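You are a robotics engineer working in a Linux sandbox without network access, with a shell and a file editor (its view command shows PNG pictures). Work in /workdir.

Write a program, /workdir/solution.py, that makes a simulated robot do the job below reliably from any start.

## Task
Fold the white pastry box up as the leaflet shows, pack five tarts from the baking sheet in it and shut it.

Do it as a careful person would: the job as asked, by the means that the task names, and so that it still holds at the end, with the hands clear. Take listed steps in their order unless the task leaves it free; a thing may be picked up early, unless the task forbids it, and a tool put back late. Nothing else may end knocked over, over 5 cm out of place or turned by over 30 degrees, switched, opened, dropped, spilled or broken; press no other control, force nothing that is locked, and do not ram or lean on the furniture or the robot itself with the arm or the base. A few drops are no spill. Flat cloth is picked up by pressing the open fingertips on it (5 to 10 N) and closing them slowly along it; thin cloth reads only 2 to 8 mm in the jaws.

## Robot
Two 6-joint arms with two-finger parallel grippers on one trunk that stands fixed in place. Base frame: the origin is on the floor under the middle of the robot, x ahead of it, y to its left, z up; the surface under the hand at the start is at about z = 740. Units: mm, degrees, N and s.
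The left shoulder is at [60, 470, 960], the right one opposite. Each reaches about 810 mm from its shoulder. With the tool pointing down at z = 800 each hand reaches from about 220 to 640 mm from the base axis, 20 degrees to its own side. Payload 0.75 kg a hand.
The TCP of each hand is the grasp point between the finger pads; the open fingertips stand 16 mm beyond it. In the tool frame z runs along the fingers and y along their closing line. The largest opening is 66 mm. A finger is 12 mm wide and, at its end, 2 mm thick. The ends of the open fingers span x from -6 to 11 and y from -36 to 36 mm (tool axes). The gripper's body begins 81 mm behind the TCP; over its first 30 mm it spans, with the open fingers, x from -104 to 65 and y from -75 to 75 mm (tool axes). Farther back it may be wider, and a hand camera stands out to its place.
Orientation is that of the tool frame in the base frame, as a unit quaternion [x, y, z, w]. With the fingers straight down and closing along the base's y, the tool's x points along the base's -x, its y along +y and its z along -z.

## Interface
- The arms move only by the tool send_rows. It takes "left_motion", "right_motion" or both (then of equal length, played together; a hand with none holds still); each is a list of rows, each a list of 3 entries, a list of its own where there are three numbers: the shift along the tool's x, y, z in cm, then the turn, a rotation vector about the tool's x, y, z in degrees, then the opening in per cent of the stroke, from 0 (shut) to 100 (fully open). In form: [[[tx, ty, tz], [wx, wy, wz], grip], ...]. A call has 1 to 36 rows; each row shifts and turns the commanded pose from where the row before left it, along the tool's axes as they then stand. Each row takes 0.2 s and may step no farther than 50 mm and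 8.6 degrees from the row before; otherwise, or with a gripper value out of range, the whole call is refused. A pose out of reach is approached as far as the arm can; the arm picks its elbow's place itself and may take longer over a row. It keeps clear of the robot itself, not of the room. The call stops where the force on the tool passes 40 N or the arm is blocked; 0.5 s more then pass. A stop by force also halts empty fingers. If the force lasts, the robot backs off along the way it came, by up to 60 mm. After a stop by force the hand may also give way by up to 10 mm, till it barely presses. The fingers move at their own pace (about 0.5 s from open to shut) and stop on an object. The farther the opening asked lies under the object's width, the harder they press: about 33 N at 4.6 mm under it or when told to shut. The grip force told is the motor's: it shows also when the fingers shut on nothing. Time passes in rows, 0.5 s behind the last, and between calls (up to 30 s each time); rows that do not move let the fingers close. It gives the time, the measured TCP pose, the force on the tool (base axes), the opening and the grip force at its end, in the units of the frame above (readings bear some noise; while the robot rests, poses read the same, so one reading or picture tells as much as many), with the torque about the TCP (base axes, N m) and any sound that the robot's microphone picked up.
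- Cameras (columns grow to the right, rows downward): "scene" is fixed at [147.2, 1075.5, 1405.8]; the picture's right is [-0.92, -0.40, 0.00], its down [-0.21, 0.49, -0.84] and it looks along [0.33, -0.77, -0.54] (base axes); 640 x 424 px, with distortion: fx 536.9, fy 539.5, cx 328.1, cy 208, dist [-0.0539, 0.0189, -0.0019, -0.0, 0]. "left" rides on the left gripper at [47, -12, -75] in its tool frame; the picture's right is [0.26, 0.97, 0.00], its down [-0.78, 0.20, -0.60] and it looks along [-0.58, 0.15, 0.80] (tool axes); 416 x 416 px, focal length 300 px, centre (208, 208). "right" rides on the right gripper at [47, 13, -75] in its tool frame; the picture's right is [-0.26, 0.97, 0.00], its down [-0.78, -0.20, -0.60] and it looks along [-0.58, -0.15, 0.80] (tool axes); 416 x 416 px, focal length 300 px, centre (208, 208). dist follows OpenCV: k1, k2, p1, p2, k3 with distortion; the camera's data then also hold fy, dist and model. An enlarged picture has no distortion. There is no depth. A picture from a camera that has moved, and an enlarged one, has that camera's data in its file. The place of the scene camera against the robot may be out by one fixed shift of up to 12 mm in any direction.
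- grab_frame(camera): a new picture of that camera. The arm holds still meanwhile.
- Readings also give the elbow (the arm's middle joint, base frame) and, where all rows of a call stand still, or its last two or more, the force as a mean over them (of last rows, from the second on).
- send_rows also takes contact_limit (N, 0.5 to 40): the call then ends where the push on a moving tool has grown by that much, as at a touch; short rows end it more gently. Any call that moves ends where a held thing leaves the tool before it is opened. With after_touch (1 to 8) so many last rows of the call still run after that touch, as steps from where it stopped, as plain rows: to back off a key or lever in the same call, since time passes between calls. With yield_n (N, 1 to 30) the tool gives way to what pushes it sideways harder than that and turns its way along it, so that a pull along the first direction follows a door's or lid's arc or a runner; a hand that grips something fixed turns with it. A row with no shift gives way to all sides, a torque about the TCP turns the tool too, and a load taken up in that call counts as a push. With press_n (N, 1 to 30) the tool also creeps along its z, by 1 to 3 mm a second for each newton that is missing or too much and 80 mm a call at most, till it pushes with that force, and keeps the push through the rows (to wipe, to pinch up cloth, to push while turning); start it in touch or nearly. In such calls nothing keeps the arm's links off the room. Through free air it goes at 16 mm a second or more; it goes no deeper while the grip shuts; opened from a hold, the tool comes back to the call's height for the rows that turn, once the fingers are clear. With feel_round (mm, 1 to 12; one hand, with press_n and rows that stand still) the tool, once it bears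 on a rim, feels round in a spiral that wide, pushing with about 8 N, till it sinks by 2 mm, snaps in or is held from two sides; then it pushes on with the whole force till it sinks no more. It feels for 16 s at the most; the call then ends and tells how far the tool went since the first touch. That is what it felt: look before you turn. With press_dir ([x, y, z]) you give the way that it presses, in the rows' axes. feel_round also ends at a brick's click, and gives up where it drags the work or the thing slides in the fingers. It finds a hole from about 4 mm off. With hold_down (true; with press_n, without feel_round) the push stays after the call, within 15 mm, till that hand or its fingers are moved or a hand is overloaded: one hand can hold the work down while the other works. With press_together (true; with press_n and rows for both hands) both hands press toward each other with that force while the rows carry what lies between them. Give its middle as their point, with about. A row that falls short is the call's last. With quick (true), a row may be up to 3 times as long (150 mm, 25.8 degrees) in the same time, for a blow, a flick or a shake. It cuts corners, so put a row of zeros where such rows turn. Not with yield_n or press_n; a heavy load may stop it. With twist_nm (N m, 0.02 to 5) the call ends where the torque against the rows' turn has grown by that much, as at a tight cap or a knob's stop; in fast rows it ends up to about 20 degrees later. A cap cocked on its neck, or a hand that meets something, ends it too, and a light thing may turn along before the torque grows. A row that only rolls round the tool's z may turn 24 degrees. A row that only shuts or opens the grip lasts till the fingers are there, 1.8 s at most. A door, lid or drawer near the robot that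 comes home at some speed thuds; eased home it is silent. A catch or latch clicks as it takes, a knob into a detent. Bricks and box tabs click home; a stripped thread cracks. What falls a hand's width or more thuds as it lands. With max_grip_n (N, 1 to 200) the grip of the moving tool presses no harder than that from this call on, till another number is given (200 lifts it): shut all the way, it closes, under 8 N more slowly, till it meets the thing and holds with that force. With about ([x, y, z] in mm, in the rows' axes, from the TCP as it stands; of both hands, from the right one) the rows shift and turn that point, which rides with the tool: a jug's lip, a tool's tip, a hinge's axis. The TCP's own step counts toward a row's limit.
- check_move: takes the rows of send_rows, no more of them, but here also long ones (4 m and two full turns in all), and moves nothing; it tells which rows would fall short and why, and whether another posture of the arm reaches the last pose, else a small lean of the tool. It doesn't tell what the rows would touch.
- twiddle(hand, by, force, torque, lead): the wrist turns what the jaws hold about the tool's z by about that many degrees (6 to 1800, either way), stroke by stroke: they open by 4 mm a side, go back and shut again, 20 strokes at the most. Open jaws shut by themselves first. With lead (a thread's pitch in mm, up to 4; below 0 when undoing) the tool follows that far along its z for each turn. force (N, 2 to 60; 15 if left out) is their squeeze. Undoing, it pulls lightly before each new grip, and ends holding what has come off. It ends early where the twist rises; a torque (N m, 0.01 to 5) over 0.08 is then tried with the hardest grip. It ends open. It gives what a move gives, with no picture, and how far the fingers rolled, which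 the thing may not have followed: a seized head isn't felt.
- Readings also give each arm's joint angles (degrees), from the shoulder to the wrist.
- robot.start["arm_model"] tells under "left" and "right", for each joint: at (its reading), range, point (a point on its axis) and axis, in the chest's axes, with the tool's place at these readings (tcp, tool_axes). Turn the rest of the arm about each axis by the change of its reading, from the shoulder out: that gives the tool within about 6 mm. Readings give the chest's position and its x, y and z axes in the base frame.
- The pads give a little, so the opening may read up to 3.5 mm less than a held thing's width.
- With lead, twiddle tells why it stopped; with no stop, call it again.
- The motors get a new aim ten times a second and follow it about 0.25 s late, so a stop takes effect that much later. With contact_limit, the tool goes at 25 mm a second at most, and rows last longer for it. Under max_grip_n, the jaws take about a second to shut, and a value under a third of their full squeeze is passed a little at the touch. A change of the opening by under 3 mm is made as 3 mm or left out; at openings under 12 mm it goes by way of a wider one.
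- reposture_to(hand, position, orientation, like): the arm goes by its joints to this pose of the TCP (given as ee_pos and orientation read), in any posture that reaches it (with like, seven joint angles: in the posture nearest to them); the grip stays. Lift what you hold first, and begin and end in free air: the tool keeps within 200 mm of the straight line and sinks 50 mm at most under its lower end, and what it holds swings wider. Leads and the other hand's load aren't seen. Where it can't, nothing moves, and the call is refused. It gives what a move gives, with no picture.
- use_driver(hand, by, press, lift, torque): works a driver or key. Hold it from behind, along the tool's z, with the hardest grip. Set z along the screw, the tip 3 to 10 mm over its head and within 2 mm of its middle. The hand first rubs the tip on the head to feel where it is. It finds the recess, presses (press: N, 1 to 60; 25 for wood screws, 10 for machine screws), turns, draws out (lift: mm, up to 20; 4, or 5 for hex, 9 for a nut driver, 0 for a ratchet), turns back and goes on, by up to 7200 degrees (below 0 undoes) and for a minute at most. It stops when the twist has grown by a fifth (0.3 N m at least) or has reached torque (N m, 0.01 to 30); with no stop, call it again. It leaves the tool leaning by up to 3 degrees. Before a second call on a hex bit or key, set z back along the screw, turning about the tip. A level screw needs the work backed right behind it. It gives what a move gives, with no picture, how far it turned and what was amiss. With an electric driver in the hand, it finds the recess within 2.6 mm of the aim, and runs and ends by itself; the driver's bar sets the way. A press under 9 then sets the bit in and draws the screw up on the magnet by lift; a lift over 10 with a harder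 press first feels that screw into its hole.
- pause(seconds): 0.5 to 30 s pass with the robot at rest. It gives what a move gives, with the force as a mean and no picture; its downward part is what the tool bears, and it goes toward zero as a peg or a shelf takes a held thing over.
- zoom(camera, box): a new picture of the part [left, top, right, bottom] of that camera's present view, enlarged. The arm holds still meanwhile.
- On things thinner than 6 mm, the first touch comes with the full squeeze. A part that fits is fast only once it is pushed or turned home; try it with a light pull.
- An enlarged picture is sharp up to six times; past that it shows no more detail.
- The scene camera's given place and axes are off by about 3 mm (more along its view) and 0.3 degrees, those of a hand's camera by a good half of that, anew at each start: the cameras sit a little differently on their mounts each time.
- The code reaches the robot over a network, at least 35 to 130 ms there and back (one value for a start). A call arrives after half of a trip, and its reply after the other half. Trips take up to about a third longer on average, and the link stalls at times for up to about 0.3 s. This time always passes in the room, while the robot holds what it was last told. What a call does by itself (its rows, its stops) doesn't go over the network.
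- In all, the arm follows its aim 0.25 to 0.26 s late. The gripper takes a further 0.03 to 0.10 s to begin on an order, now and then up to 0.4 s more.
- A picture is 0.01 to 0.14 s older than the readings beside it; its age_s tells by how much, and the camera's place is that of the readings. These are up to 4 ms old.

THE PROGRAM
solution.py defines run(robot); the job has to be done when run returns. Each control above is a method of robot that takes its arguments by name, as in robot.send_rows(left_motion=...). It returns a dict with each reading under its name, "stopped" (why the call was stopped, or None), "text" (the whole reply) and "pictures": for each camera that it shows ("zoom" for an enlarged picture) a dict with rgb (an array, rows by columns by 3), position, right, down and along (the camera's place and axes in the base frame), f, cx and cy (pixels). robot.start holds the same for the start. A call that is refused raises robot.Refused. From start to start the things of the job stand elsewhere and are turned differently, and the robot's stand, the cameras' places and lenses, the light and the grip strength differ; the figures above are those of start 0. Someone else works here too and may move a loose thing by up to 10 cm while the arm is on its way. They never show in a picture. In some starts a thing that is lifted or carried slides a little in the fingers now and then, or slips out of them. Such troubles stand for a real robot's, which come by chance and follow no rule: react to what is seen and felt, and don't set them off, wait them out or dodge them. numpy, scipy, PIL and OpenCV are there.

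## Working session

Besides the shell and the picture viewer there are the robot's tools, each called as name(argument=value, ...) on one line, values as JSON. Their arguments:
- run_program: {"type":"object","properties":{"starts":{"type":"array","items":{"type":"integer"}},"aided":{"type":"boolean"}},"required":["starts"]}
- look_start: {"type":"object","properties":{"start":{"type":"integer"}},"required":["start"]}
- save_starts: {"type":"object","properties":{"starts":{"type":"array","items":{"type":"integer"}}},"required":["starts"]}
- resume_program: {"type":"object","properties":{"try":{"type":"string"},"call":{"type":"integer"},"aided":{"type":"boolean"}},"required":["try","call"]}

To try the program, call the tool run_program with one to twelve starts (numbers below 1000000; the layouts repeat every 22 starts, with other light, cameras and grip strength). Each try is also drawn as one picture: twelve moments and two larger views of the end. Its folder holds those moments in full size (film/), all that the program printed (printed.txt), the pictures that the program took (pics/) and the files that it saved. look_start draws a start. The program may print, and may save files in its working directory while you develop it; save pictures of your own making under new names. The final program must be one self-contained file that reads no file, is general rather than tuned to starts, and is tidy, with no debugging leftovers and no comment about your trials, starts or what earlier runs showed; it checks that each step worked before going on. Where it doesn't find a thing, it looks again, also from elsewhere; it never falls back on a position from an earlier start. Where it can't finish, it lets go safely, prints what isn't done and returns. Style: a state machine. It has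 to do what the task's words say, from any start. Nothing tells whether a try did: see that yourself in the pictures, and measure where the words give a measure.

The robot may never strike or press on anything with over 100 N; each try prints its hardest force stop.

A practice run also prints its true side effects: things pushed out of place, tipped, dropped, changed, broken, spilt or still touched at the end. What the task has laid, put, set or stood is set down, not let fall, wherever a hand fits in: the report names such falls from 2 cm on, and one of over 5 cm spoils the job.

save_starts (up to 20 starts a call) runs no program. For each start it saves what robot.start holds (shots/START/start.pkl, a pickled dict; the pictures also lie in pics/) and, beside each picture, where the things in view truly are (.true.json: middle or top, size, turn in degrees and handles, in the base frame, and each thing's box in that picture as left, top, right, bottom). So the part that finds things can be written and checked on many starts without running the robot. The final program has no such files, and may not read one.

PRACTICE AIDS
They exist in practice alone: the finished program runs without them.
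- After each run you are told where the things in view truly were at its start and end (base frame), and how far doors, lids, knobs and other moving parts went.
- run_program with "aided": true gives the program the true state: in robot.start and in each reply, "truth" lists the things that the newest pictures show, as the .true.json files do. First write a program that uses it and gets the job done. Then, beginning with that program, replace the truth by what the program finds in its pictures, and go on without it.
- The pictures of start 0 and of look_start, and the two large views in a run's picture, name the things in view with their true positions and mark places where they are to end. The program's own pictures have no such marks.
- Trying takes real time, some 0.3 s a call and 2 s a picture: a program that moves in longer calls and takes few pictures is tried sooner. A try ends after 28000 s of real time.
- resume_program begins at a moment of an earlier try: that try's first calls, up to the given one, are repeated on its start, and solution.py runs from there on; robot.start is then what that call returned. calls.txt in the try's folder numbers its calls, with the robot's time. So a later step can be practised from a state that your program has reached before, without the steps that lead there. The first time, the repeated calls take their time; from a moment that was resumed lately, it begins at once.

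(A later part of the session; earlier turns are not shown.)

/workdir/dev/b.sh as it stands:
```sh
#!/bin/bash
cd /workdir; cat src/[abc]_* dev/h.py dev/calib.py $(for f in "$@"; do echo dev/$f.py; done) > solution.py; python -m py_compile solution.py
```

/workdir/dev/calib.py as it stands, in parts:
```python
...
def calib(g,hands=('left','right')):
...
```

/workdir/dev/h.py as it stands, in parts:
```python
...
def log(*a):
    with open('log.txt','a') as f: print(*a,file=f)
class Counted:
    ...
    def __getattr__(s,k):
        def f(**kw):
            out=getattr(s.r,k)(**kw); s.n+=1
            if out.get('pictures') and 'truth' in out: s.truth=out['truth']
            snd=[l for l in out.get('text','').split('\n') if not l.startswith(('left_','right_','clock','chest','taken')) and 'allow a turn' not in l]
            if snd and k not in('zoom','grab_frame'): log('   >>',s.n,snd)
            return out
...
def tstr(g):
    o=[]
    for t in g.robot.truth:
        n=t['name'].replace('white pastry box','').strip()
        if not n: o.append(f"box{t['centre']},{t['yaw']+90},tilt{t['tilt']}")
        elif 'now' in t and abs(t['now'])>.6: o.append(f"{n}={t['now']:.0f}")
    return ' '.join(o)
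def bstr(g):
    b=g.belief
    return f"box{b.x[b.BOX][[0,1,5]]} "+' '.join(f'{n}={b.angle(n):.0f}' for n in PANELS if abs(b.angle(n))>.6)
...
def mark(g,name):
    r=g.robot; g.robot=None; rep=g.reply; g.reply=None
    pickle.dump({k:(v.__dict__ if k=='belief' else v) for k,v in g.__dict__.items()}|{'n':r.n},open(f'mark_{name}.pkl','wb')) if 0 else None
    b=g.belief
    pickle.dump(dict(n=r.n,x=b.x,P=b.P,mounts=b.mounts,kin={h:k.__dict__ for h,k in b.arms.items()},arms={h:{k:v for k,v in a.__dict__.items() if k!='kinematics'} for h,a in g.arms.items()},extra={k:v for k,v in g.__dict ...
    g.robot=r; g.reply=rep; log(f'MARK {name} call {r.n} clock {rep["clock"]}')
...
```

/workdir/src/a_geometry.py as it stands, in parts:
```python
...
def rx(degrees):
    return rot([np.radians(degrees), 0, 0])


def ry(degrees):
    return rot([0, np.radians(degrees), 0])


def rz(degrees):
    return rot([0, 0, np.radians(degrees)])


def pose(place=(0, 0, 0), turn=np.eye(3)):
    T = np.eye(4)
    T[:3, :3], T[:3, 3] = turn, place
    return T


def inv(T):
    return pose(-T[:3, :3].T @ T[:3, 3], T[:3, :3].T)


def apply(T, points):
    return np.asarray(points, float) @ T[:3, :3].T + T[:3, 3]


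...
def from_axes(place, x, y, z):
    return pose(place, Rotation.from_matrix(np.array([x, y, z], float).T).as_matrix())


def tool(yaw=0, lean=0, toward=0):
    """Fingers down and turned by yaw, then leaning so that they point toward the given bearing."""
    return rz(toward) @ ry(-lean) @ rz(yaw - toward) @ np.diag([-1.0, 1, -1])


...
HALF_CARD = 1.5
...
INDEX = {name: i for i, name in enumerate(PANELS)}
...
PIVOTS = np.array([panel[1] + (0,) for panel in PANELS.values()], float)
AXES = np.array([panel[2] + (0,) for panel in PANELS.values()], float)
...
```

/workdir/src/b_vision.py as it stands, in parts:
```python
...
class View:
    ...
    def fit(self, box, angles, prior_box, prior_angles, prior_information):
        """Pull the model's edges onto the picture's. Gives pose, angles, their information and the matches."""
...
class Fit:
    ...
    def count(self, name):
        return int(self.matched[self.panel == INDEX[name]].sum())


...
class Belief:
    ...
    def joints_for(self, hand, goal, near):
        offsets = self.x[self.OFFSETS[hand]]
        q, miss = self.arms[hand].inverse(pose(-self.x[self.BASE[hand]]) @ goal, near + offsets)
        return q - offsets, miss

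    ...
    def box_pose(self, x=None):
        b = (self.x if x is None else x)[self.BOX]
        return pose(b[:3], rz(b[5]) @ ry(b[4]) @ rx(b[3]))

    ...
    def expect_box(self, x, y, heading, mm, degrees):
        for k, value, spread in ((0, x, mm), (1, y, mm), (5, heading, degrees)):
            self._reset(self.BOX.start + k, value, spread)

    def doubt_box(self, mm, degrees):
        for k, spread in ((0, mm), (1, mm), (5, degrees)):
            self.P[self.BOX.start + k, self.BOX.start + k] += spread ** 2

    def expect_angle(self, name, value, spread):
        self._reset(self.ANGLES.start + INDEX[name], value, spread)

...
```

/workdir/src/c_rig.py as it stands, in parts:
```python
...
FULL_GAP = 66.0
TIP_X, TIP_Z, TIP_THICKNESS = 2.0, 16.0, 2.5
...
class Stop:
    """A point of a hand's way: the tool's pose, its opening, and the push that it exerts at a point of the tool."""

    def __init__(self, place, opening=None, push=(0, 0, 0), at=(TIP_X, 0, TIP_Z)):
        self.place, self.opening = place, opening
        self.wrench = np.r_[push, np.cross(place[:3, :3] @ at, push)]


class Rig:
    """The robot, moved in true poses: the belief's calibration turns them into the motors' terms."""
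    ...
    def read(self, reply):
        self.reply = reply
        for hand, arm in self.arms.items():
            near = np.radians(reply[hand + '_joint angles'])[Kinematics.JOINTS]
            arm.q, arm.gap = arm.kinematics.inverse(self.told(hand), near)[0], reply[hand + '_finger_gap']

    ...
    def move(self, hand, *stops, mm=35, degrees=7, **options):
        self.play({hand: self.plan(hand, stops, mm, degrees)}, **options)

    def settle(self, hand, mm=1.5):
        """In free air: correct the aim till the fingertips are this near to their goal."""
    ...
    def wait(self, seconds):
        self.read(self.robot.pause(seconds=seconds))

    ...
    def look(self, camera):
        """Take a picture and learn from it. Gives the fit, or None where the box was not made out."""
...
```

```bash
cd /workdir && cut -c1-200 runs/022*/log.txt
```

```text
sideL g7 pr15 n13 dr0 lat0: [0.4 gap61.4 g9 A-18.5,0.1 B0.2] [0.1 gap55.4 g0 A-17.5,-0.0 B12.5]
   >> 22 ['stops so far: 1, the hardest at 40 N', 'stopped in row 2 (left hand): the force on the tool passed its limit at 40 N (the readings are from after the stop); the commanded pose is now the me
sideL {'rows': 13} a move was stopped: stopped in row 2 (left hand): the force on the tool passed i
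   >> 23 ['stops so far: 1, the hardest at 40 N']
   >> 24 ['stops so far: 1, the hardest at 40 N']
   >> 25 ['stops so far: 1, the hardest at 40 N']
   >> 26 ['stops so far: 1, the hardest at 40 N']
   >> 27 ['stops so far: 1, the hardest at 40 N']
   >> 28 ['stops so far: 1, the hardest at 40 N']
   >> 29 ['stops so far: 1, the hardest at 40 N']
   >> 30 ['stops so far: 1, the hardest at 40 N']
   >> 32 ['stops so far: 1, the hardest at 40 N']
sideR g7 pr15 n13 dr0 lat0: [0.9 gap63.6 g7 A-21.1,0.4 B0.1] [0.1 gap54.8 g0 A-19.9,0.2 B13.3]
   >> 34 ['stops so far: 1, the hardest at 40 N']
   >> 36 ['stops so far: 1, the hardest at 40 N']
   >> 37 ['stops so far: 1, the hardest at 40 N']
   >> 38 ['stops so far: 1, the hardest at 40 N']
   >> 39 ['stops so far: 1, the hardest at 40 N']
   >> 40 ['stops so far: 1, the hardest at 40 N']
   >> 42 ['stops so far: 1, the hardest at 40 N']
sideL g7 pr15 n4 dr0 lat0: [0.2 gap59.6 g5 A-16.3,0.4 B0.6] [0.6 gap55.2 g0 A-15.4,-0.0 B11.9]
   >> 44 ['stops so far: 1, the hardest at 40 N']
   >> 46 ['stops so far: 1, the hardest at 40 N']
   >> 47 ['stops so far: 1, the hardest at 40 N']
   >> 48 ['stops so far: 1, the hardest at 40 N']
   >> 49 ['stops so far: 1, the hardest at 40 N']
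   >> 50 ['stops so far: 1, the hardest at 40 N']
   >> 51 ['stops so far: 1, the hardest at 40 N']
   >> 52 ['stops so far: 1, the hardest at 40 N']
   >> 54 ['stops so far: 1, the hardest at 40 N']
sideR g7 pr15 n4 dr0 lat0: [1.0 gap62.5 g5 A-20.3,0.3 B0.1] [0.0 gap55.2 g0 A-20.8,0.1 B13.1]
   >> 56 ['stops so far: 1, the hardest at 40 N']
   >> 58 ['stops so far: 1, the hardest at 40 N']
   >> 59 ['stops so far: 1, the hardest at 40 N']
   >> 60 ['stops so far: 1, the hardest at 40 N']
   >> 61 ['stops so far: 1, the hardest at 40 N']
   >> 62 ['stops so far: 1, the hardest at 40 N']
   >> 64 ['stops so far: 1, the hardest at 40 N']
sideL g7 pr15 n4 dr0.4 lat0: [0.4 gap59.0 g9 A-16.0,0.4 B0.8] [0.1 gap55.4 g0 A-15.6,-0.0 B13.3]
   >> 66 ['stops so far: 1, the hardest at 40 N']
   >> 68 ['stops so far: 1, the hardest at 40 N']
   >> 69 ['stops so far: 1, the hardest at 40 N']
   >> 70 ['stops so far: 1, the hardest at 40 N']
   >> 71 ['stops so far: 1, the hardest at 40 N']
   >> 72 ['stops so far: 1, the hardest at 40 N']
   >> 73 ['stops so far: 1, the hardest at 40 N']
   >> 75 ['stops so far: 1, the hardest at 40 N']
sideR g7 pr15 n4 dr0.4 lat0: [0.6 gap60.5 g8 A-18.4,0.3 B0.2] [0.5 gap53.9 g0 A-21.0,0.0 B13.9]
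   >> 77 ['stops so far: 1, the hardest at 40 N']
   >> 79 ['stops so far: 1, the hardest at 40 N']
   >> 80 ['stops so far: 1, the hardest at 40 N']
   >> 81 ['stops so far: 1, the hardest at 40 N']
   >> 82 ['stops so far: 1, the hardest at 40 N']
   >> 83 ['stops so far: 1, the hardest at 40 N']
   >> 84 ['stops so far: 1, the hardest at 40 N']
   >> 86 ['stops so far: 1, the hardest at 40 N']
sideL g7 pr15 n4 dr-0.4 lat0: [0.6 gap59.8 g5 A-16.2,0.4 B0.8] [0.5 gap55.9 g1 A-14.2,0.1 B12.3]
   >> 88 ['stops so far: 1, the hardest at 40 N']
   >> 90 ['stops so far: 1, the hardest at 40 N']
   >> 91 ['stops so far: 1, the hardest at 40 N']
   >> 92 ['stops so far: 1, the hardest at 40 N']
   >> 93 ['stops so far: 1, the hardest at 40 N']
   >> 94 ['stops so far: 1, the hardest at 40 N']
   >> 95 ['stops so far: 1, the hardest at 40 N']
   >> 97 ['stops so far: 1, the hardest at 40 N']
sideR g7 pr15 n4 dr-0.4 lat0: [1.0 gap60.7 g6 A-19.5,0.1 B0.3] [0.0 gap56.1 g1 A-18.5,0.0 B11.8]
   >> 99 ['stops so far: 1, the hardest at 40 N']
   >> 101 ['stops so far: 1, the hardest at 40 N']
   >> 102 ['stops so far: 1, the hardest at 40 N']
   >> 103 ['stops so far: 1, the hardest at 40 N']
   >> 104 ['stops so far: 1, the hardest at 40 N']
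   >> 105 ['stops so far: 1, the hardest at 40 N']
   >> 107 ['stops so far: 1, the hardest at 40 N']
sideL g12 pr20 n4 dr0 lat0: [0.7 gap59.2 g12 A-15.1,0.2 B0.5] [12.9 gap58.5 g10 A-14.7,-0.0 B12.1]
   >> 109 ['stops so far: 1, the hardest at 40 N']
   >> 111 ['stops so far: 1, the hardest at 40 N']
   >> 112 ['stops so far: 1, the hardest at 40 N']
   >> 113 ['stops so far: 1, the hardest at 40 N']
   >> 114 ['stops so far: 1, the hardest at 40 N']
   >> 115 ['stops so far: 1, the hardest at 40 N']
   >> 116 ['stops so far: 1, the hardest at 40 N']
   >> 118 ['stops so far: 1, the hardest at 40 N']
sideR g12 pr20 n4 dr0 lat0: [0.9 gap62.0 g11 A-20.4,-0.1 B-0.1] [0.0 gap53.7 g0 A-20.1,-0.2 B12.6]
   >> 120 ['stops so far: 1, the hardest at 40 N']
   >> 122 ['stops so far: 1, the hardest at 40 N']
   >> 123 ['stops so far: 1, the hardest at 40 N']
   >> 124 ['stops so far: 1, the hardest at 40 N']
   >> 125 ['stops so far: 1, the hardest at 40 N']
   >> 126 ['stops so far: 1, the hardest at 40 N']
   >> 127 ['stops so far: 1, the hardest at 40 N']
   >> 129 ['stops so far: 1, the hardest at 40 N']
sideL g4 pr8 n4 dr0 lat0: [0.5 gap59.2 g3 A-15.7,0.2 B0.6] [0.9 gap55.0 g0 A-14.7,0.4 B13.0]
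   >> 131 ['stops so far: 1, the hardest at 40 N']
   >> 133 ['stops so far: 1, the hardest at 40 N']
   >> 134 ['stops so far: 1, the hardest at 40 N']
   >> 135 ['stops so far: 1, the hardest at 40 N']
   >> 136 ['stops so far: 1, the hardest at 40 N']
   >> 137 ['stops so far: 1, the hardest at 40 N']
   >> 138 ['stops so far: 1, the hardest at 40 N']
   >> 140 ['stops so far: 1, the hardest at 40 N']
sideR g4 pr8 n4 dr0 lat0: [0.6 gap60.3 g3 A-19.5,0.2 B0.0] [1.1 gap53.9 g0 A-17.7,-0.0 B12.6]
   >> 142 ['stops so far: 1, the hardest at 40 N']
   >> 144 ['stops so far: 1, the hardest at 40 N']
   >> 145 ['stops so far: 1, the hardest at 40 N']
   >> 146 ['stops so far: 1, the hardest at 40 N']
   >> 147 ['stops so far: 1, the hardest at 40 N']
   >> 148 ['stops so far: 1, the hardest at 40 N']
   >> 150 ['stops so far: 1, the hardest at 40 N']
sideL g7 pr15 n4 dr0 lat4: [1.1 gap59.4 g6 A-16.6,0.4 B-0.0] [12.4 gap58.3 g6 A-19.8,0.1 B12.5]
   >> 152 ['stops so far: 1, the hardest at 40 N']
   >> 154 ['stops so far: 1, the hardest at 40 N']
   >> 155 ['stops so far: 1, the hardest at 40 N']
   >> 156 ['stops so far: 1, the hardest at 40 N']
   >> 157 ['stops so far: 1, the hardest at 40 N']
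   >> 158 ['stops so far: 1, the hardest at 40 N']
   >> 159 ['stops so far: 1, the hardest at 40 N']
   >> 160 ['stops so far: 1, the hardest at 40 N']
   >> 162 ['stops so far: 1, the hardest at 40 N']
sideR g7 pr15 n4 dr0 lat4: [0.2 gap54.6 g3 A-23.3,0.1 B-2.2] [0.4 gap52.8 g0 A-25.8,-0.0 B13.2]
   >> 164 ['stops so far: 1, the hardest at 40 N']
   >> 166 ['stops so far: 1, the hardest at 40 N']
   >> 167 ['stops so far: 1, the hardest at 40 N']
   >> 168 ['stops so far: 1, the hardest at 40 N']
   >> 169 ['stops so far: 1, the hardest at 40 N']
   >> 170 ['stops so far: 1, the hardest at 40 N']
   >> 172 ['stops so far: 1, the hardest at 40 N']
sideL g7 pr15 n13 dr0 lat4: [-0.0 gap59.8 g7 A-19.2,0.4 B-0.5] [11.8 gap59.4 g6 A-21.3,-0.2 B12.3]
   >> 174 ['stops so far: 1, the hardest at 40 N']
   >> 176 ['stops so far: 1, the hardest at 40 N']
   >> 177 ['stops so far: 1, the hardest at 40 N']
   >> 178 ['stops so far: 1, the hardest at 40 N']
   >> 179 ['stops so far: 1, the hardest at 40 N']
   >> 180 ['stops so far: 1, the hardest at 40 N']
   >> 181 ['stops so far: 1, the hardest at 40 N']
   >> 183 ['stops so far: 1, the hardest at 40 N']
sideR g7 pr15 n13 dr0 lat4: [-0.0 gap61.2 g8 A-25.4,0.2 B-1.9] [11.5 gap60.3 g6 A-28.7,0.1 B13.2]
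   >> 185 ['stops so far: 1, the hardest at 40 N']
   >> 187 ['stops so far: 1, the hardest at 40 N']
   >> 188 ['stops so far: 1, the hardest at 40 N']
   >> 189 ['stops so far: 1, the hardest at 40 N']
   >> 190 ['stops so far: 1, the hardest at 40 N']
   >> 191 ['stops so far: 1, the hardest at 40 N']
   >> 192 ['stops so far: 1, the hardest at 40 N']
   >> 194 ['stops so far: 1, the hardest at 40 N']
sideL g12 pr20 n4 dr0 lat6: [-0.0 gap57.2 g8 A-20.5,0.2 B-0.6] [11.3 gap56.8 g8 A-23.1,0.2 B13.5]
   >> 196 ['stops so far: 1, the hardest at 40 N']
   >> 198 ['stops so far: 1, the hardest at 40 N']
   >> 199 ['stops so far: 1, the hardest at 40 N']
   >> 200 ['stops so far: 1, the hardest at 40 N']
   >> 201 ['stops so far: 1, the hardest at 40 N']
   >> 202 ['stops so far: 1, the hardest at 40 N']
   >> 203 ['stops so far: 1, the hardest at 40 N']
   >> 205 ['stops so far: 1, the hardest at 40 N']
sideR g12 pr20 n4 dr0 lat6: [0.1 gap56.1 g5 A-21.2,0.1 B-2.1] [0.3 gap53.7 g0 A-29.9,-0.3 B13.1]
   >> 207 ['stops so far: 1, the hardest at 40 N']
   >> 209 ['stops so far: 1, the hardest at 40 N']
   >> 210 ['stops so far: 1, the hardest at 40 N']
   >> 211 ['stops so far: 1, the hardest at 40 N']
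   >> 212 ['stops so far: 1, the hardest at 40 N']
   >> 213 ['stops so far: 1, the hardest at 40 N']
   >> 214 ['stops so far: 1, the hardest at 40 N']
   >> 215 ['stops so far: 1, the hardest at 40 N']
   >> 217 ['stops so far: 1, the hardest at 40 N']
sideL g3 pr15 n4 dr0 lat7: [0.2 gap57.6 g3 A-28.5,0.3 B-1.7] [0.0 gap52.4 g0 A-28.9,0.3 B16.3]
   >> 219 ['stops so far: 1, the hardest at 40 N']
   >> 221 ['stops so far: 1, the hardest at 40 N']
   >> 222 ['stops so far: 1, the hardest at 40 N']
   >> 223 ['stops so far: 1, the hardest at 40 N']
   >> 224 ['stops so far: 1, the hardest at 40 N']
   >> 225 ['stops so far: 1, the hardest at 40 N']
   >> 226 ['stops so far: 1, the hardest at 40 N']
   >> 228 ['stops so far: 1, the hardest at 40 N']
sideR g3 pr15 n4 dr0 lat7: [0.0 gap59.4 g5 A-23.1,0.2 B-2.2] [8.7 gap56.5 g3 A-35.3,-0.2 B15.2]
   >> 230 ['stops so far: 1, the hardest at 40 N']
   >> 232 ['stops so far: 1, the hardest at 40 N']
   >> 233 ['stops so far: 1, the hardest at 40 N']
   >> 234 ['stops so far: 1, the hardest at 40 N']
   >> 235 ['stops so far: 1, the hardest at 40 N']
   >> 236 ['stops so far: 1, the hardest at 40 N']
   >> 238 ['stops so far: 1, the hardest at 40 N']
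sideL g7 pr15 n26 dr0 lat0: [0.3 gap61.4 g8 A-17.4,0.1 B-0.3] [0.0 gap55.4 g0 A-16.1,-0.0 B12.4]
   >> 240 ['stops so far: 1, the hardest at 40 N']
   >> 242 ['stops so far: 1, the hardest at 40 N']
   >> 243 ['stops so far: 1, the hardest at 40 N']
   >> 244 ['stops so far: 1, the hardest at 40 N']
   >> 245 ['stops so far: 1, the hardest at 40 N']
   >> 246 ['stops so far: 1, the hardest at 40 N']
   >> 247 ['stops so far: 1, the hardest at 40 N']
   >> 249 ['stops so far: 1, the hardest at 40 N']
sideR g7 pr15 n26 dr0 lat0: [0.5 gap60.9 g8 A-19.1,-0.0 B-0.2] [0.0 gap55.7 g0 A-18.8,-0.4 B12.1]
   >> 251 ['stops so far: 1, the hardest at 40 N']
   >> 253 ['stops so far: 1, the hardest at 40 N']
   >> 254 ['stops so far: 1, the hardest at 40 N']
   >> 255 ['stops so far: 1, the hardest at 40 N']
   >> 256 ['stops so far: 1, the hardest at 40 N']
   >> 257 ['stops so far: 1, the hardest at 40 N']
   >> 259 ['stops so far: 1, the hardest at 40 N']
sideL g7 pr15 n2 dr0 lat0: [0.1 gap59.8 g6 A-16.5,0.1 B-0.0] [0.1 gap55.0 g0 A-15.5,-0.0 B12.9]
   >> 261 ['stops so far: 1, the hardest at 40 N']
   >> 263 ['stops so far: 1, the hardest at 40 N']
   >> 264 ['stops so far: 1, the hardest at 40 N']
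   >> 265 ['stops so far: 1, the hardest at 40 N']
   >> 266 ['stops so far: 1, the hardest at 40 N']
   >> 267 ['stops so far: 1, the hardest at 40 N']
   >> 268 ['stops so far: 1, the hardest at 40 N']
   >> 270 ['stops so far: 1, the hardest at 40 N']
sideR g7 pr15 n2 dr0 lat0: [0.3 gap62.3 g6 A-20.5,0.1 B-0.3] [0.0 gap58.3 g0 A-20.2,-0.1 B12.4]
   >> 272 ['stops so far: 1, the hardest at 40 N']
```

```bash
cd /workdir && sed -i "s/'chest','taken'))/'chest','taken','stops so far'))/; s/log('   >>',s.n,snd)/log('   >>',s.n,str(snd)[:230])/" dev/h.py
python - <<'E'
import cv2,numpy as np
ims=[]
for s in (9,14):
    im=cv2.imread(f'shots/{s}/pics/000_scene.png') if 0 else None
    import pickle; st=pickle.load(open(f'shots/{s}/start.pkl','rb'))
    r=st['pictures']['scene']['rgb'][:,300:]; r=(255*(r/255)**.55).astype(np.uint8); ims.append(cv2.resize(r,None,fx=2,fy=2,interpolation=cv2.INTER_CUBIC))
cv2.imwrite('dev/v.png',np.hstack(ims)[...,::-1])
E
```

```text
(no output)
```

View /workdir/dev/v.png

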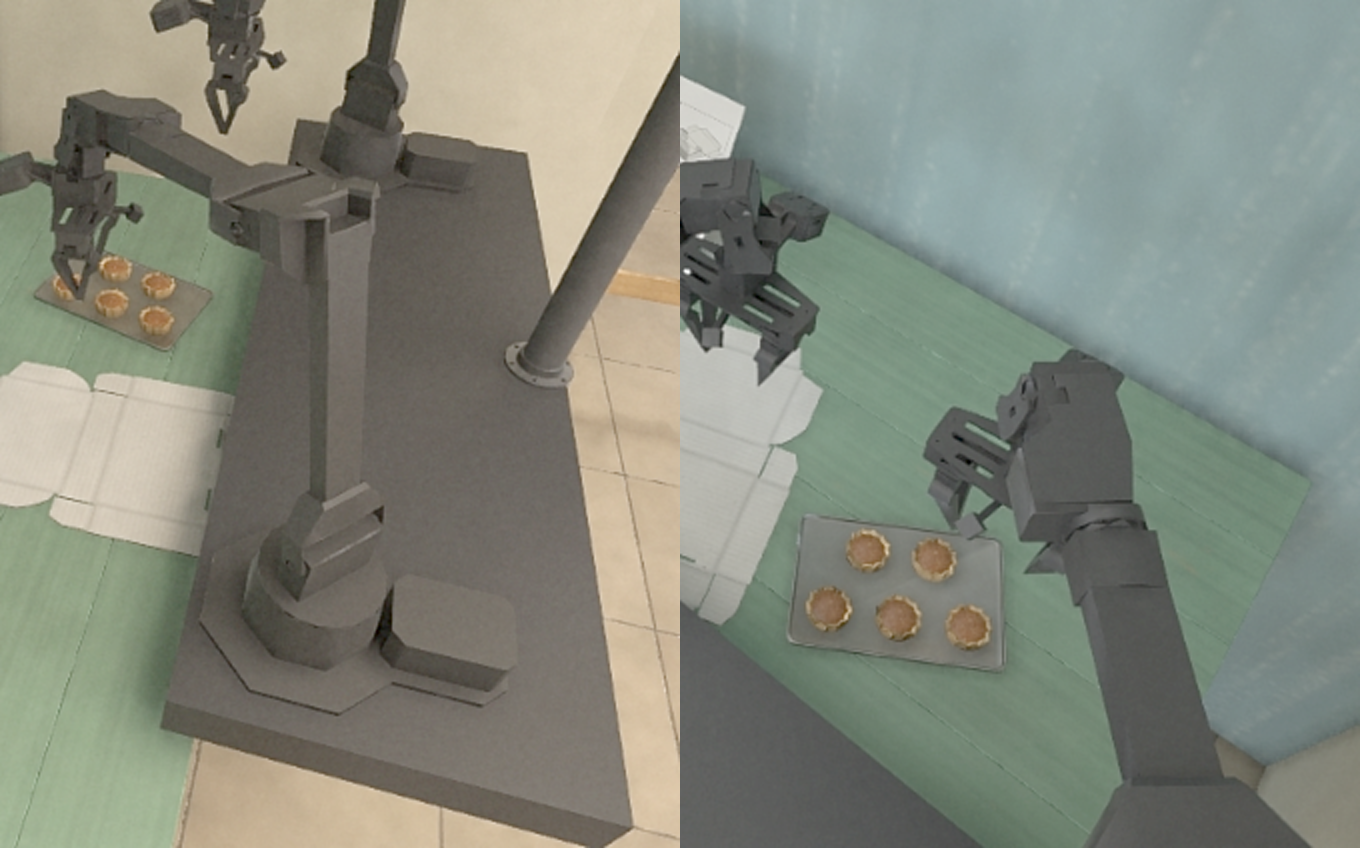

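```bash
cd /workdir && python - <<'E'
s=open('src/c_rig.py').read()
s=s.replace('''    def __init__(self, place, opening=None, push=(0, 0, 0), at=(TIP_X, 0, TIP_Z)):
        self.place, self.opening = place, opening
        self.wrench = np.r_[push, np.cross(place[:3, :3] @ at, push)]
''','''    def __init__(self, place, opening=None, push=(0, 0, 0), at=(TIP_X, 0, TIP_Z), moment=(0, 0, 0)):
        self.place, self.opening = place, opening
        self.wrench = np.r_[push, np.cross(place[:3, :3] @ at, push) + moment]
''')
open('src/c_rig.py','w').write(s)
E
cat > src/d_moves.py <<'E'


# ---------------------------------------------------------------- ways for the hand

def unit(degrees):
    return np.array([np.cos(np.radians(degrees)), np.sin(np.radians(degrees))])


def bearing(vector):
    return np.degrees(np.arctan2(vector[1], vector[0]))


class Pivot:
    """One finger, the thumb, holds the blank down while the hand turns about it and the other finger works.

    The frame's z is up and its origin lies in the card's middle plane. The flip tells which finger is the thumb.
    """

    def __init__(self, frame, flip):
        self.frame, self.flip = frame, flip

    def stop(self, spot, toward, roll, gap, press=0.0, up=0.0, pull=0.0, moment=0.0, opening=None):
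        """The thumb on a spot; the other finger a gap away along a bearing, rolled up by so many degrees."""
        turn = rz(toward - 90) @ rx(roll) @ tool(90 - 90 * self.flip)
        thumb = np.array([TIP_X, -self.flip * (gap / 2 + TIP_THICKNESS), TIP_Z])
        place = self.frame @ pose(np.r_[spot, HALF_CARD + up] - turn @ thumb, turn)
        axes = self.frame[:3, :3] @ rz(toward - 90)
        return Stop(place, gap if opening is None else opening, axes @ (0, -pull, -press), thumb, moment * axes[:, 0])


class Crease(Pivot):
    """A crease that lies on the table, along the frame's x, with its panel toward +y."""
    PRESS, MOST_ROLL, SLIDING_ROLL, SLIDING_ANGLE = 14, 54, 36, 52

    def __init__(self, box, name, along, length, flip, shift=0.0):
        i = INDEX[name]
        outward = np.cross((0, 0, 1), AXES[i])
        origin = PIVOTS[i] + along * np.abs(AXES[i]) + shift * outward
        super().__init__(box @ from_axes(origin, AXES[i], outward, (0, 0, 1)), flip)
        self.length = length

    def edge(self, angle):
        return self.length * unit(angle) + HALF_CARD * unit(angle - 90)

    def spot(self, angle, most):
        return np.array([0, -min(most, FULL_GAP + TIP_THICKNESS - 4 - self.edge(angle)[0])])

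    def way(self, start, end, inset):
        """Angle, roll and gap as the finger takes the panel up. Its edge slides on the pad only where it can."""
        thumb = np.array([-inset, HALF_CARD])
        depth, sliding, way = max(self.edge(start)[1] - HALF_CARD, 0.5), False, []
        for angle in np.linspace(start, end, int((end - start) / 6) + 2):
            reach = self.edge(angle) - thumb
            if not sliding:
                roll = bearing(reach) - np.degrees(np.arcsin(min(1, depth / np.linalg.norm(reach))))
                if roll > self.MOST_ROLL:
                    break
                sliding = roll > self.SLIDING_ROLL and angle - roll > self.SLIDING_ANGLE
            if angle - roll < 90:
                span = reach @ unit(roll)
            else:
                span = (HALF_CARD - thumb @ unit(angle - 90)) / (unit(roll) @ unit(angle - 90))
            way.append((angle, roll, span - TIP_THICKNESS))
        return way


class Ear(Pivot):
    """An ear on a standing side. The thumb stands on the floor and backs the side while the finger sweeps the ear."""
    THUMB = (-30, 20)
    SWEEP = ((-47, 66), (-20, 61), (0, 50), (20, 35), (40, 17), (55, 3))

    def __init__(self, box, name, flip):
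        self.signs = np.array([1 if name[3] == 'B' else -1, -1 if name[4] == 'L' else 1])
        super().__init__(box @ pose((71 * self.signs[0], -99 * self.signs[1], 0)), flip)

    def at(self, toward, gap, **more):
        return self.stop(self.signs * self.THUMB, bearing(self.signs * unit(toward)), 5, gap, **more)
E
sed -i 's#src/\[abc\]_\*#src/[a-d]_*#' dev/b.sh
cat > dev/fold.py <<'E'
TN={'sideL':'left side','sideR':'right side','wingL':'left lid wing','wingR':'right lid wing','earFL':'left front ear','earFR':'right front ear','earBL':'left back ear','earBR':'right back ear','front':'front wall','top':'wall top','inner':'inner wall','back':'back wall','lid':'lid','flap':'lid flap'}
def truth_angle(g,name):
    return ([t['now'] for t in g.robot.truth if t['name']=='white pastry box '+TN[name]]+[None])[0]
def where(g,f,tag,names):
    T=inv(f.frame)@g.at('left'); gap=g.arms['left'].gap; g.robot.grab_frame(camera='left')
    log(' ',tag,'A',apply(T,(TIP_X,-f.flip*(gap/2+2.5),16)),'B',apply(T,(TIP_X,f.flip*gap/2,16)),'gap',gap,'grip',g.reply['left_grip_force'],'F',np.array(g.reply['left_wrist_force']).round(),[truth_angle(g,n) for n in names])
def relook(g,f,name,expect,spread):
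    b=g.belief; b.doubt_box(3,1.5); b.expect_angle(name,expect,spread); fit=g.look('left'); log(bstr(g),fit and fit.count(name),'|',tstr(g))
def lift(g,f,names,most=22,hold=1):
    spot=f.spot(0,most); way=f.way(0,120,-spot[1]); g0=way[0][2]; P=f.PRESS; top=way[-1]
    S=lambda w,**k: f.stop(spot,90,w[1],w[2],P,pull=3,opening=w[2]-10,**k)
    g.move('left',f.stop(spot,90,-2.3,66,up=60),f.stop(spot,90,-2.3,66,up=8),max_grip_n=200); g.settle('left')
    g.move('left',f.stop(spot,90,-2.3,66),f.stop(spot,90,-2.3,66,P),mm=4)
    g.move('left',*[f.stop(spot,90,-2.3,g0-1,P,pull=1.5,opening=g0-10)]*4,max_grip_n=8); 
    g.move('left',S(way[1],moment=120),S(way[1],moment=120)); where(g,f,'6deg',names)
    g.move('left',S(way[1],moment=120),*[S(w,moment=250) for w in way[1:]],max_grip_n=14); g.wait(hold); where(g,f,f'top{top[0]:.0f}',names)
    g.move('left',f.stop(spot,90,top[1]-6,66,4),f.stop(spot,90,top[1]-12,66,up=15),f.stop(spot,90,0,66,up=75),max_grip_n=200)
    return top[0]
def over(g,f,names,a0,end,most=35,hold=6):
    spot=f.spot(a0,most); way=f.way(a0,end,-spot[1]); P=f.PRESS-2; top=way[-1]
    g.move('left',f.stop(spot,90,0,66,up=60),f.stop(spot,90,0,66,up=8)); g.settle('left')
    g.move('left',f.stop(spot,90,0,66),f.stop(spot,90,0,66,P),mm=4)
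    st=[f.stop(spot,90,w[1],w[2],P,moment=min(200,5*(w[0]-a0))) for w in way]; k=len(st)//2
    g.move('left',*st[:k],max_grip_n=22); where(g,f,f'half{way[k-1][0]:.0f}',names)
    g.move('left',*st[k:]); g.wait(hold); where(g,f,f'top{top[0]:.0f},{top[1]:.0f},{top[2]:.0f}',names)
    g.move('left',f.stop(spot,90,top[1]-10,45,P-4),f.stop(spot,90,10,66,3),f.stop(spot,90,5,66,up=75),max_grip_n=200)
    return top[0]
def ear(g,name,flip,hold=6):
    f=Ear(g.belief.box_pose(),name,flip); names=[name,'side'+name[4]]; S=f.SWEEP
    g.move('left',f.at(*S[0],up=75),f.at(*S[0],up=8)); g.settle('left')
    g.move('left',f.at(*S[0]),f.at(*S[0],press=12),mm=4); where(g,f,'down',names)
    g.move('left',*[f.at(*s,press=12) for s in S[1:3]],max_grip_n=15); where(g,f,'mid',names)
    g.move('left',*[f.at(*s,press=12) for s in S[3:]]); g.wait(hold); where(g,f,'top',names)
    g.move('left',f.at(40,30,press=10),f.at(20,60,press=4),f.at(20,60,up=75),max_grip_n=200)
    g.belief.expect_angle('side'+name[4],g.belief.angle('side'+name[4]),3); relook(g,f,name,75,12)
def panel(g,name,along,L,flip,end,names=None,**k):
    names=names or [name]; b=g.belief; log('=====',name)
    for i in range(4):
        f=Crease(b.box_pose(),name,along,L,flip,**k); a=b.angle(name)
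        top=lift(g,f,names) if a<8 else over(g,f,names,a,end)
        relook(g,f,name,top*.5,15)
        if top>end-2: break
E
cat > dev/e10.py <<'E'
def run(robot):
    g=Rig(Counted(robot)); b=g.belief
    try:
        calib(g,('left',)); mark(g,'cal')
        panel(g,'sideR',0,45,-1,138); panel(g,'sideL',0,45,1,138); mark(g,'sides')
        for name,flip in (('earFL',1),('earBL',-1),('earBR',-1),('earFR',1)): log('=====',name); ear(g,name,flip)
        mark(g,'ears')
    except Exception: log(traceback.format_exc()[-300:])
E
dev/b.sh fold e10; cat > dev/dry.py <<'E'
import pickle,sys,numpy as np
exec(''.join(open(f).read() for f in ('src/a_geometry.py','src/b_vision.py','src/c_rig.py','src/d_moves.py'))); np.set_printoptions(precision=0,suppress=True,linewidth=200)
class R: start=pickle.load(open('shots/0/start.pkl','rb'))
g=Rig(R); g.belief.expect_box(340,175,6,1,1); B=g.belief.box_pose()
f=Crease(B,'sideL',0,45,1)
for a0,most in ((0,22),(25,35),(33,35)): print(a0,f.spot(a0,most),np.array(f.way(a0,138,-f.spot(a0,most)[1]))[::-2].T)
for n in ('earFL','earBL','earBR','earFR'):
    for flip in (1,-1):
        e=Ear(B,n,flip); q=g.arms['left'].q; o=[]
        for s in e.SWEEP[::5]:
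            T=e.at(*s).place; q,m=g.belief.joints_for('left',T,q); o+=[np.degrees(q[5]).round(),round(m)]
        print(n,flip,o,'toolx',(inv(B)@e.at(0,50).place)[:2,0])
E
python dev/dry.py
```

```text
0 [  0. -20.] [[75. 63. 52. 40. 29. 17.  6.]
 [51. 42. 34. 25. 17.  9.  1.]
 [50. 53. 56. 58. 60. 61. 62.]]
25 [  0. -23.] [[138. 126. 114. 102.  90.  79.  67.  55.  43.  31.]
 [ 50.  50.  50.  50.  42.  34.  27.  19.  11.   4.]
 [ 14.  23.  32.  40.  45.  49.  53.  56.  59.  61.]]
33 [  0. -26.] [[138. 126. 115. 103.  91.  80.  68.  56.  45.  33.]
 [ 37.  37.  37.  37.  33.  27.  20.  14.   7.   0.]
 [ 16.  19.  28.  37.  44.  48.  53.  56.  60.  62.]]
earFL 1 [np.float64(92.0), 0, np.float64(175.0), 29] toolx [ 0. -1.]
earFL -1 [np.float64(-87.0), 0, np.float64(3.0), 0] toolx [-0.  1.]
earBL 1 [np.float64(1.0), 0, np.float64(-107.0), 0] toolx [-0.  1.]
earBL -1 [np.float64(175.0), 21, np.float64(72.0), 0] toolx [ 0. -1.]
earBR 1 [np.float64(-82.0), 0, np.float64(24.0), 0] toolx [-0.  1.]
earBR -1 [np.float64(97.0), 0, np.float64(175.0), 102] toolx [ 0. -1.]
earFR 1 [np.float64(175.0), 78, np.float64(97.0), 0] toolx [-0. -1.]
earFR -1 [np.float64(17.0), 0, np.float64(-83.0), 0] toolx [0. 1.]
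```

```bash
cd /workdir && python - <<'E'
s=open('src/d_moves.py').read()
s=s.replace("""    def __init__(self, frame, flip):
        self.frame, self.flip = frame, flip
""","""    def __init__(self, frame, flip, cant=0.0):
        self.frame, self.flip, self.cant = frame, flip, cant
""").replace("tool(90 - 90 * self.flip)","tool(90 - 90 * self.flip) @ ry(self.cant)").replace("-99 * self.signs[1], 0)), flip)","-99 * self.signs[1], 0)), flip, -6.5)")
open('src/d_moves.py','w').write(s)
E
sed -i "s/(('earFL',1),('earBL',-1),('earBR',-1),('earFR',1))/(('earFL',-1),('earBL',1),('earBR',1),('earFR',-1))/" dev/e10.py; dev/b.sh fold e10
```

```text
(no output)
```

run_program(starts=[2,19], aided=true)

```text
start 2: the program ran to its end; ended at 111 s after 77 calls; force stops 1, the hardest at 40 N; side effects: tart box left side is still touched; picture: runs/023_start2/film.png
truly, at the start (base frame, mm): white pastry box middle [387.0, 241.0, 741.0], turned -88.0 degrees; tart middle [484.0, -177.0, 753.0], turned -16.0 degrees; white pastry box inside top [388.0, 241.0, 743.0], turned -88.0 degrees; tart middle [478.0, -97.0, 753.0], turned -96.0 degrees; tart middle [401.0, -143.0, 753.0], turned -56.0 degrees; tart middle [396.0, -63.0, 753.0], turned -136.0 degrees; tart middle [473.0, -17.0, 753.0], turned -176.0 degrees; white pastry box front wall middle [290.0, 238.0, 741.0], turned to -0.0 degrees (shut 90.0, open 0.0); white pastry box wall top middle [264.0, 238.0, 741.0], turned to -0.0 degrees (shut 90.0, open 0.0); white pastry box right side middle [390.0, 120.0, 741.0], turned to 0.0 degrees (shut 90.0, open 0.0); white pastry box inner wall middle [239.0, 237.0, 741.0], turned to 0.0 degrees (shut 90.0, open 0.0); white pastry box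 right front ear middle [291.0, 117.0, 741.0], turned to -0.0 degrees (shut 90.0, open 0.0); white pastry box back wall middle [483.0, 244.0, 741.0], turned to -0.0 degrees (shut 90.0, open 0.0); white pastry box left side middle [383.0, 363.0, 741.0], turned to 0.0 degrees (shut 90.0, open 0.0); white pastry box left front ear middle [284.0, 360.0, 741.0], turned to -0.0 degrees (shut 90.0, open 0.0); white pastry box right back ear middle [486.0, 123.0, 741.0], turned to 0.0 degrees (shut 90.0, open 0.0)
truly, at the end (base frame, mm): white pastry box middle [388.0, 274.0, 741.0], turned -93.0 degrees; tart middle [484.0, -177.0, 753.0], turned -16.0 degrees; tart middle [478.0, -97.0, 753.0], turned -96.0 degrees; tart middle [401.0, -143.0, 753.0], turned -56.0 degrees; tart middle [473.0, -17.0, 753.0], turned -176.0 degrees; white pastry box left side middle [393.0, 379.0, 763.0], turned to 75.3 degrees (shut 90.0, open 0.0); white pastry box left back ear middle [489.0, 374.0, 763.0], turned to 0.2 degrees (shut 90.0, open 0.0); white pastry box left front ear middle [294.0, 384.0, 763.0], turned to 0.3 degrees (shut 90.0, open 0.0); white pastry box back wall middle [485.0, 270.0, 742.0], turned to 0.2 degrees (shut 90.0, open 0.0); white pastry box front wall middle [292.0, 279.0, 742.0], turned to 0.5 degrees (shut 90.0, open 0.0); white pastry box wall top middle [266.0, 280.0, 742.0], turned to -0.1 degrees (shut 90.0, open 0.0); white pastry box inner wall middle [241.0, 282.0, 742.0], turned to -0.0 degrees (shut 90.0, open 0.0); white pastry box left lid wing middle [585.0, 377.0, 742.0], turned to -0.0 degrees (shut 90.0, open 0.0); white pastry box lid middle [577.0, 266.0, 742.0], turned to -0.2 degrees (shut 90.0, open 0.0); white pastry box right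 side middle [383.0, 153.0, 742.0], turned to 0.5 degrees (shut 90.0, open 0.0); white pastry box right front ear middle [284.0, 158.0, 742.0], turned to 0.0 degrees (shut 90.0, open 0.0)
truly, parts that move: white pastry box front wall turns from 90 (shut) to 0 (open) degrees: -0 at the start, -0 to 0.5 on the way, 0.5 at the end; white pastry box wall top turns from 90 (shut) to 0 (open) degrees: -0 at the start, -0.1 to -0 on the way, -0.1 at the end; white pastry box right side turns from 90 (shut) to 0 (open) degrees: 0 at the start, 0 to 4.7 on the way, 0.5 at the end; white pastry box inner wall turns from 90 (shut) to 0 (open) degrees: 0 at the start, 0 to 0 on the way, -0 at the end; white pastry box right front ear turns from 90 (shut) to 0 (open) degrees: -0 at the start, -0 to -0 on the way, 0 at the end; white pastry box back wall turns from 90 (shut) to 0 (open) degrees: -0 at the start, -0 to 0.2 on the way, 0.2 at the end; white pastry box left side turns from 90 (shut) to 0 (open) degrees: 0 at the start, 0 to 115.7 on the way, 75.3 at the end; white pastry box left front ear turns from 90 (shut) to 0 (open) degrees: -0 at the start, -0 to 0.3 on the way, 0.3 at the end

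start 19: the program ran to its end; ended at 133 s after 86 calls; force stops 1, the hardest at 40 N; side effects: none; picture: runs/023_start19/film.png
truly, at the start (base frame, mm): white pastry box middle [396.0, 314.0, 741.0], turned -95.0 degrees; tart middle [437.0, -59.0, 753.0], turned 85.0 degrees; white pastry box inside top [398.0, 314.0, 743.0], turned -95.0 degrees; tart middle [445.0, -139.0, 753.0], turned 5.0 degrees; tart middle [513.0, -12.0, 753.0], turned 125.0 degrees; tart middle [430.0, 20.0, 753.0], turned 165.0 degrees; tart middle [520.0, -92.0, 753.0], turned 45.0 degrees; white pastry box right side middle [385.0, 193.0, 741.0], turned to 0.0 degrees (shut 90.0, open 0.0); white pastry box right back ear middle [481.0, 184.0, 741.0], turned to 0.0 degrees (shut 90.0, open 0.0); white pastry box back wall middle [493.0, 305.0, 741.0], turned to -0.0 degrees (shut 90.0, open 0.0); white pastry box right front ear middle [286.0, 202.0, 741.0], turned to -0.0 degrees (shut 90.0, open 0.0); white pastry box front wall middle [300.0, 323.0, 741.0], turned to -0.0 degrees (shut 90.0, open 0.0); white pastry box right lid wing middle [576.0, 185.0, 741.0], turned to 0.0 degrees (shut 90.0, open 0.0); white pastry box wall top middle [274.0, 325.0, 741.0], turned to -0.0 degrees (shut 90.0, open 0.0); white pastry box lid middle [584.0, 297.0, 741.0], turned to 0.0 degrees (shut 90.0, open 0.0); white pastry box inner wall middle [249.0, 328.0, 741.0], turned to 0.0 degrees (shut 90.0, open 0.0)
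truly, at the end (base frame, mm): white pastry box middle [397.0, 341.0, 741.0], turned -98.0 degrees; tart middle [437.0, -59.0, 753.0], turned 85.0 degrees; white pastry box inside top [398.0, 341.0, 743.0], turned -98.0 degrees; tart middle [445.0, -139.0, 753.0], turned 5.0 degrees; tart middle [513.0, -12.0, 753.0], turned 125.0 degrees; tart middle [430.0, 20.0, 753.0], turned 165.0 degrees; tart middle [520.0, -92.0, 753.0], turned 45.0 degrees; white pastry box left side middle [414.0, 462.0, 742.0], turned to 0.3 degrees (shut 90.0, open 0.0); white pastry box left back ear middle [509.0, 448.0, 742.0], turned to 0.5 degrees (shut 90.0, open 0.0); white pastry box left front ear middle [315.0, 475.0, 742.0], turned to 0.3 degrees (shut 90.0, open 0.0); white pastry box back wall middle [492.0, 328.0, 742.0], turned to 0.0 degrees (shut 90.0, open 0.0); white pastry box front wall middle [301.0, 355.0, 742.0], turned to 0.1 degrees (shut 90.0, open 0.0); white pastry box wall top middle [275.0, 358.0, 742.0], turned to -0.0 degrees (shut 90.0, open 0.0); white pastry box inner wall middle [250.0, 362.0, 742.0], turned to -0.0 degrees (shut 90.0, open 0.0); white pastry box left lid wing middle [601.0, 425.0, 742.0], turned to 0.1 degrees (shut 90.0, open 0.0); white pastry box lid middle [583.0, 315.0, 742.0], turned to -0.0 degrees (shut 90.0, open 0.0)
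truly, parts that move: white pastry box right side turns from 90 (shut) to 0 (open) degrees: 0 at the start, 0 to 5.5 on the way, 1 at the end; white pastry box right back ear turns from 90 (shut) to 0 (open) degrees: 0 at the start, 0 to 0.1 on the way, 0.1 at the end; white pastry box back wall turns from 90 (shut) to 0 (open) degrees: -0 at the start, -0 to 0.1 on the way, 0 at the end; white pastry box right front ear turns from 90 (shut) to 0 (open) degrees: -0 at the start, -0 to 0.2 on the way, 0.2 at the end; white pastry box front wall turns from 90 (shut) to 0 (open) degrees: -0 at the start, -0 to 0.3 on the way, 0.1 at the end; white pastry box right lid wing turns from 90 (shut) to 0 (open) degrees: 0 at the start, 0 to 0.2 on the way, 0.2 at the end; white pastry box wall top turns from 90 (shut) to 0 (open) degrees: -0 at the start, -0 to -0 on the way, -0 at the end; white pastry box lid turns from 90 (shut) to 0 (open) degrees: 0 at the start, -0.1 to 0.1 on the way, -0 at the end
```

```bash
cd /workdir && for d in runs/023*; do echo "#### $d"; sed -n '/=====/,$p' $d/log.txt | cut -c1-220 | head -60; done
```

```text
#### runs/023_start19
===== sideR
  6deg A [ -1.2 -18.9   1.8] B [-1.8 45.   2.8] gap 61.4 grip 6.3 F [ 5. -9.  8.] [4.1]
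  top74 A [ -1.4 -24.1   0.4] B [-0.9  1.9 29.6] gap 36.6 grip 0.0 F [ 6. -6. 17.] [1.2]
box[400.5 326.8  -5.1] sideR=2 28 | box[398.0, 326.0, 741.0],-5.0,tilt0 right side=1
  6deg A [  0.3 -20.4   1.7] B [-0.5 44.2  3.1] gap 62.1 grip 7.2 F [ 4. -8.  6.] [5.5]
  top74 A [  0.2 -20.    0.2] B [ 1.5  6.4 29.7] gap 37.1 grip 0.0 F [ 4. -7. 18.] [0.2]
box[402.6 336.2  -6.5] sideR=1 27 | box[400.0, 335.0, 742.0],-6.0,tilt0
  6deg A [  0.4 -20.1   1.7] B [-0.2 44.6  2.5] gap 62.2 grip 6.7 F [  6. -10.   8.] [4.2]
  top74 A [  0.6 -21.4   0.2] B [ 1.9  8.  33. ] gap 41.6 grip 0.0 F [ 2. -5. 20.] [0.1]
box[404.1 342.4  -6.8] sideR=1 27 | box[401.0, 341.0, 742.0],-7.0,tilt0
  6deg A [  0.9 -20.5   1.7] B [ 0.7 43.1  2.9] gap 61.1 grip 7.0 F [ 6. -9.  7.] [4.1]
  top74 A [  1.4 -22.   -0. ] B [ 2.5  4.7 29.5] gap 37.3 grip 0.0 F [-1. -4. 19.] [1.1]
box[404.8 351.3  -7.1] sideR=2 28 | box[402.0, 350.0, 741.0],-7.0,tilt0 right side=1
===== sideL
  6deg A [ -1.3 -20.6   1.1] B [-0.5 43.7  2.1] gap 61.8 grip 6.2 F [6. 5. 4.] [3.9]
  top74 A [ -2.3 -22.7   0.1] B [-2.7  3.7 29.5] gap 37.1 grip 0.1 F [ 1.  6. 19.] [1.2]
box[401.5 341.6  -7.9] sideL=24 sideR=2 27 | box[398.0, 339.0, 741.0],-8.0,tilt0 left side=1
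  half58 A [ -0.  -22.6   0.7] B [-1.1 32.1 22.3] gap 56.3 grip 0.1 F [-6.  3. 18.] [0.6]
  top104,52,39 A [ -0.7 -21.6   0.2] B [-1.2  2.3 29.7] gap 35.5 grip 0.2 F [ 0.  3. 21.] [0.6]
box[400.6 342.   -7.9] sideL=33 sideR=2 26 | box[397.0, 340.0, 741.0],-8.0,tilt0
  half80 A [ -0.9 -24.2   0.7] B [-1.6 19.9 22.6] gap 46.7 grip 0.1 F [-6.  4. 19.] [0.1]
  top138,37,16 A [ -2.2 -22.3   0.6] B [-2.6 -9.1 10.1] gap 13.8 grip 0.1 F [-6.  6. 21.] [0.1]
   >> 86 ['stopped in row 3 (left hand): the force on the tool passed its limit at 40 N (the readings are from after the stop); the commanded pose is now the measured one']
 "solution.py", line 606, in play
    raise Trouble(f"a move was stopped: {self.reply['stopped']}")
<run_path>.Trouble: a move was stopped: stopped in row 3 (left hand): the force on the tool passed its limit at 40 N (the readings are from after the stop); the commanded pose is now the measured one

#### runs/023_start2
===== sideR
  6deg A [  2.4 -23.9   1. ] B [ 1.5 42.2  1.6] gap 63.6 grip 8.1 F [  7. -10.   5.] [4.1]
  top74 A [  1.6 -21.4   0. ] B [ 2.9  7.1 32.5] gap 40.7 grip 0.1 F [ 3. -6. 17.] [0.7]
box[381.5 247.2   1.1] sideR=2 27 | box[386.0, 254.0, 742.0],1.0,tilt0 right side=1
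  6deg A [  3.3 -22.3   0.6] B [ 3.1 40.9  1.2] gap 60.7 grip 5.1 F [  6. -10.   5.] [4.3]
  top74 A [  1.8 -20.5  -0.2] B [ 3.3  6.9 31. ] gap 39.1 grip 0.1 F [ 3. -6. 18.] [0.1]
box[381.1 257.4  -0.3] sideR=1 27 | box[386.0, 264.0, 741.0],0.0,tilt0
  6deg A [  2.5 -22.2   0.9] B [ 2.1 43.1  1.7] gap 62.8 grip 6.1 F [  6. -10.   5.] [4.1]
  top74 A [  1.6 -19.7  -0.3] B [ 2.9  9.  32.2] gap 40.9 grip 0.1 F [ 1. -5. 19.] [0.8]
box[381.8 265.   -1.4] sideR=2 27 | box[387.0, 271.0, 741.0],-1.0,tilt0 right side=1
  6deg A [  1.3 -21.1   0.8] B [ 0.7 43.3  1.6] gap 61.9 grip 9.3 F [  6. -10.   6.] [4.7]
  top74 A [  1.3 -21.2  -0.5] B [ 2.8  7.  31.3] gap 40.1 grip 0.1 F [ 2. -6. 18.] [0.4]
box[383.8 275.3  -3.1] sideR=10 27 | box[388.0, 282.0, 742.0],-3.0,tilt0
===== sideL
  6deg A [ -1.  -18.5   0.9] B [-1.2 45.3  1.6] gap 61.3 grip 8.5 F [-5.  6. 16.] [3.8]
  top74 A [ -0.9 -16.1   0.5] B [-1.7 17.7 39.5] gap 49.1 grip 11.4 F [-1. 12. 29.] [65.8]
box[386.  273.2  -2.9] sideL=33 sideR=10 31 | box[388.0, 280.0, 742.0],-3.0,tilt0 left side=34
  half79 A [  1.7 -21.1   0.3] B [ 1.  24.3 23.4] gap 48.5 grip 0.6 F [-5.  7. 22.] [67.2]
  top138,37,15 A [  0.6 -18.1   0.4] B [ 0.1 -2.7 12. ] gap 16.8 grip 0.1 F [-4. 10. 24.] [115.7]
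   >> 77 ['stopped in row 2 (left hand): the force on the tool passed its limit at 40 N (the readings are from after the stop); the commanded pose is now the measured one']
 "solution.py", line 606, in play
    raise Trouble(f"a move was stopped: {self.reply['stopped']}")
<run_path>.Trouble: a move was stopped: stopped in row 2 (left hand): the force on the tool passed its limit at 40 N (the readings are from after the stop); the commanded pose is now the measured one
```

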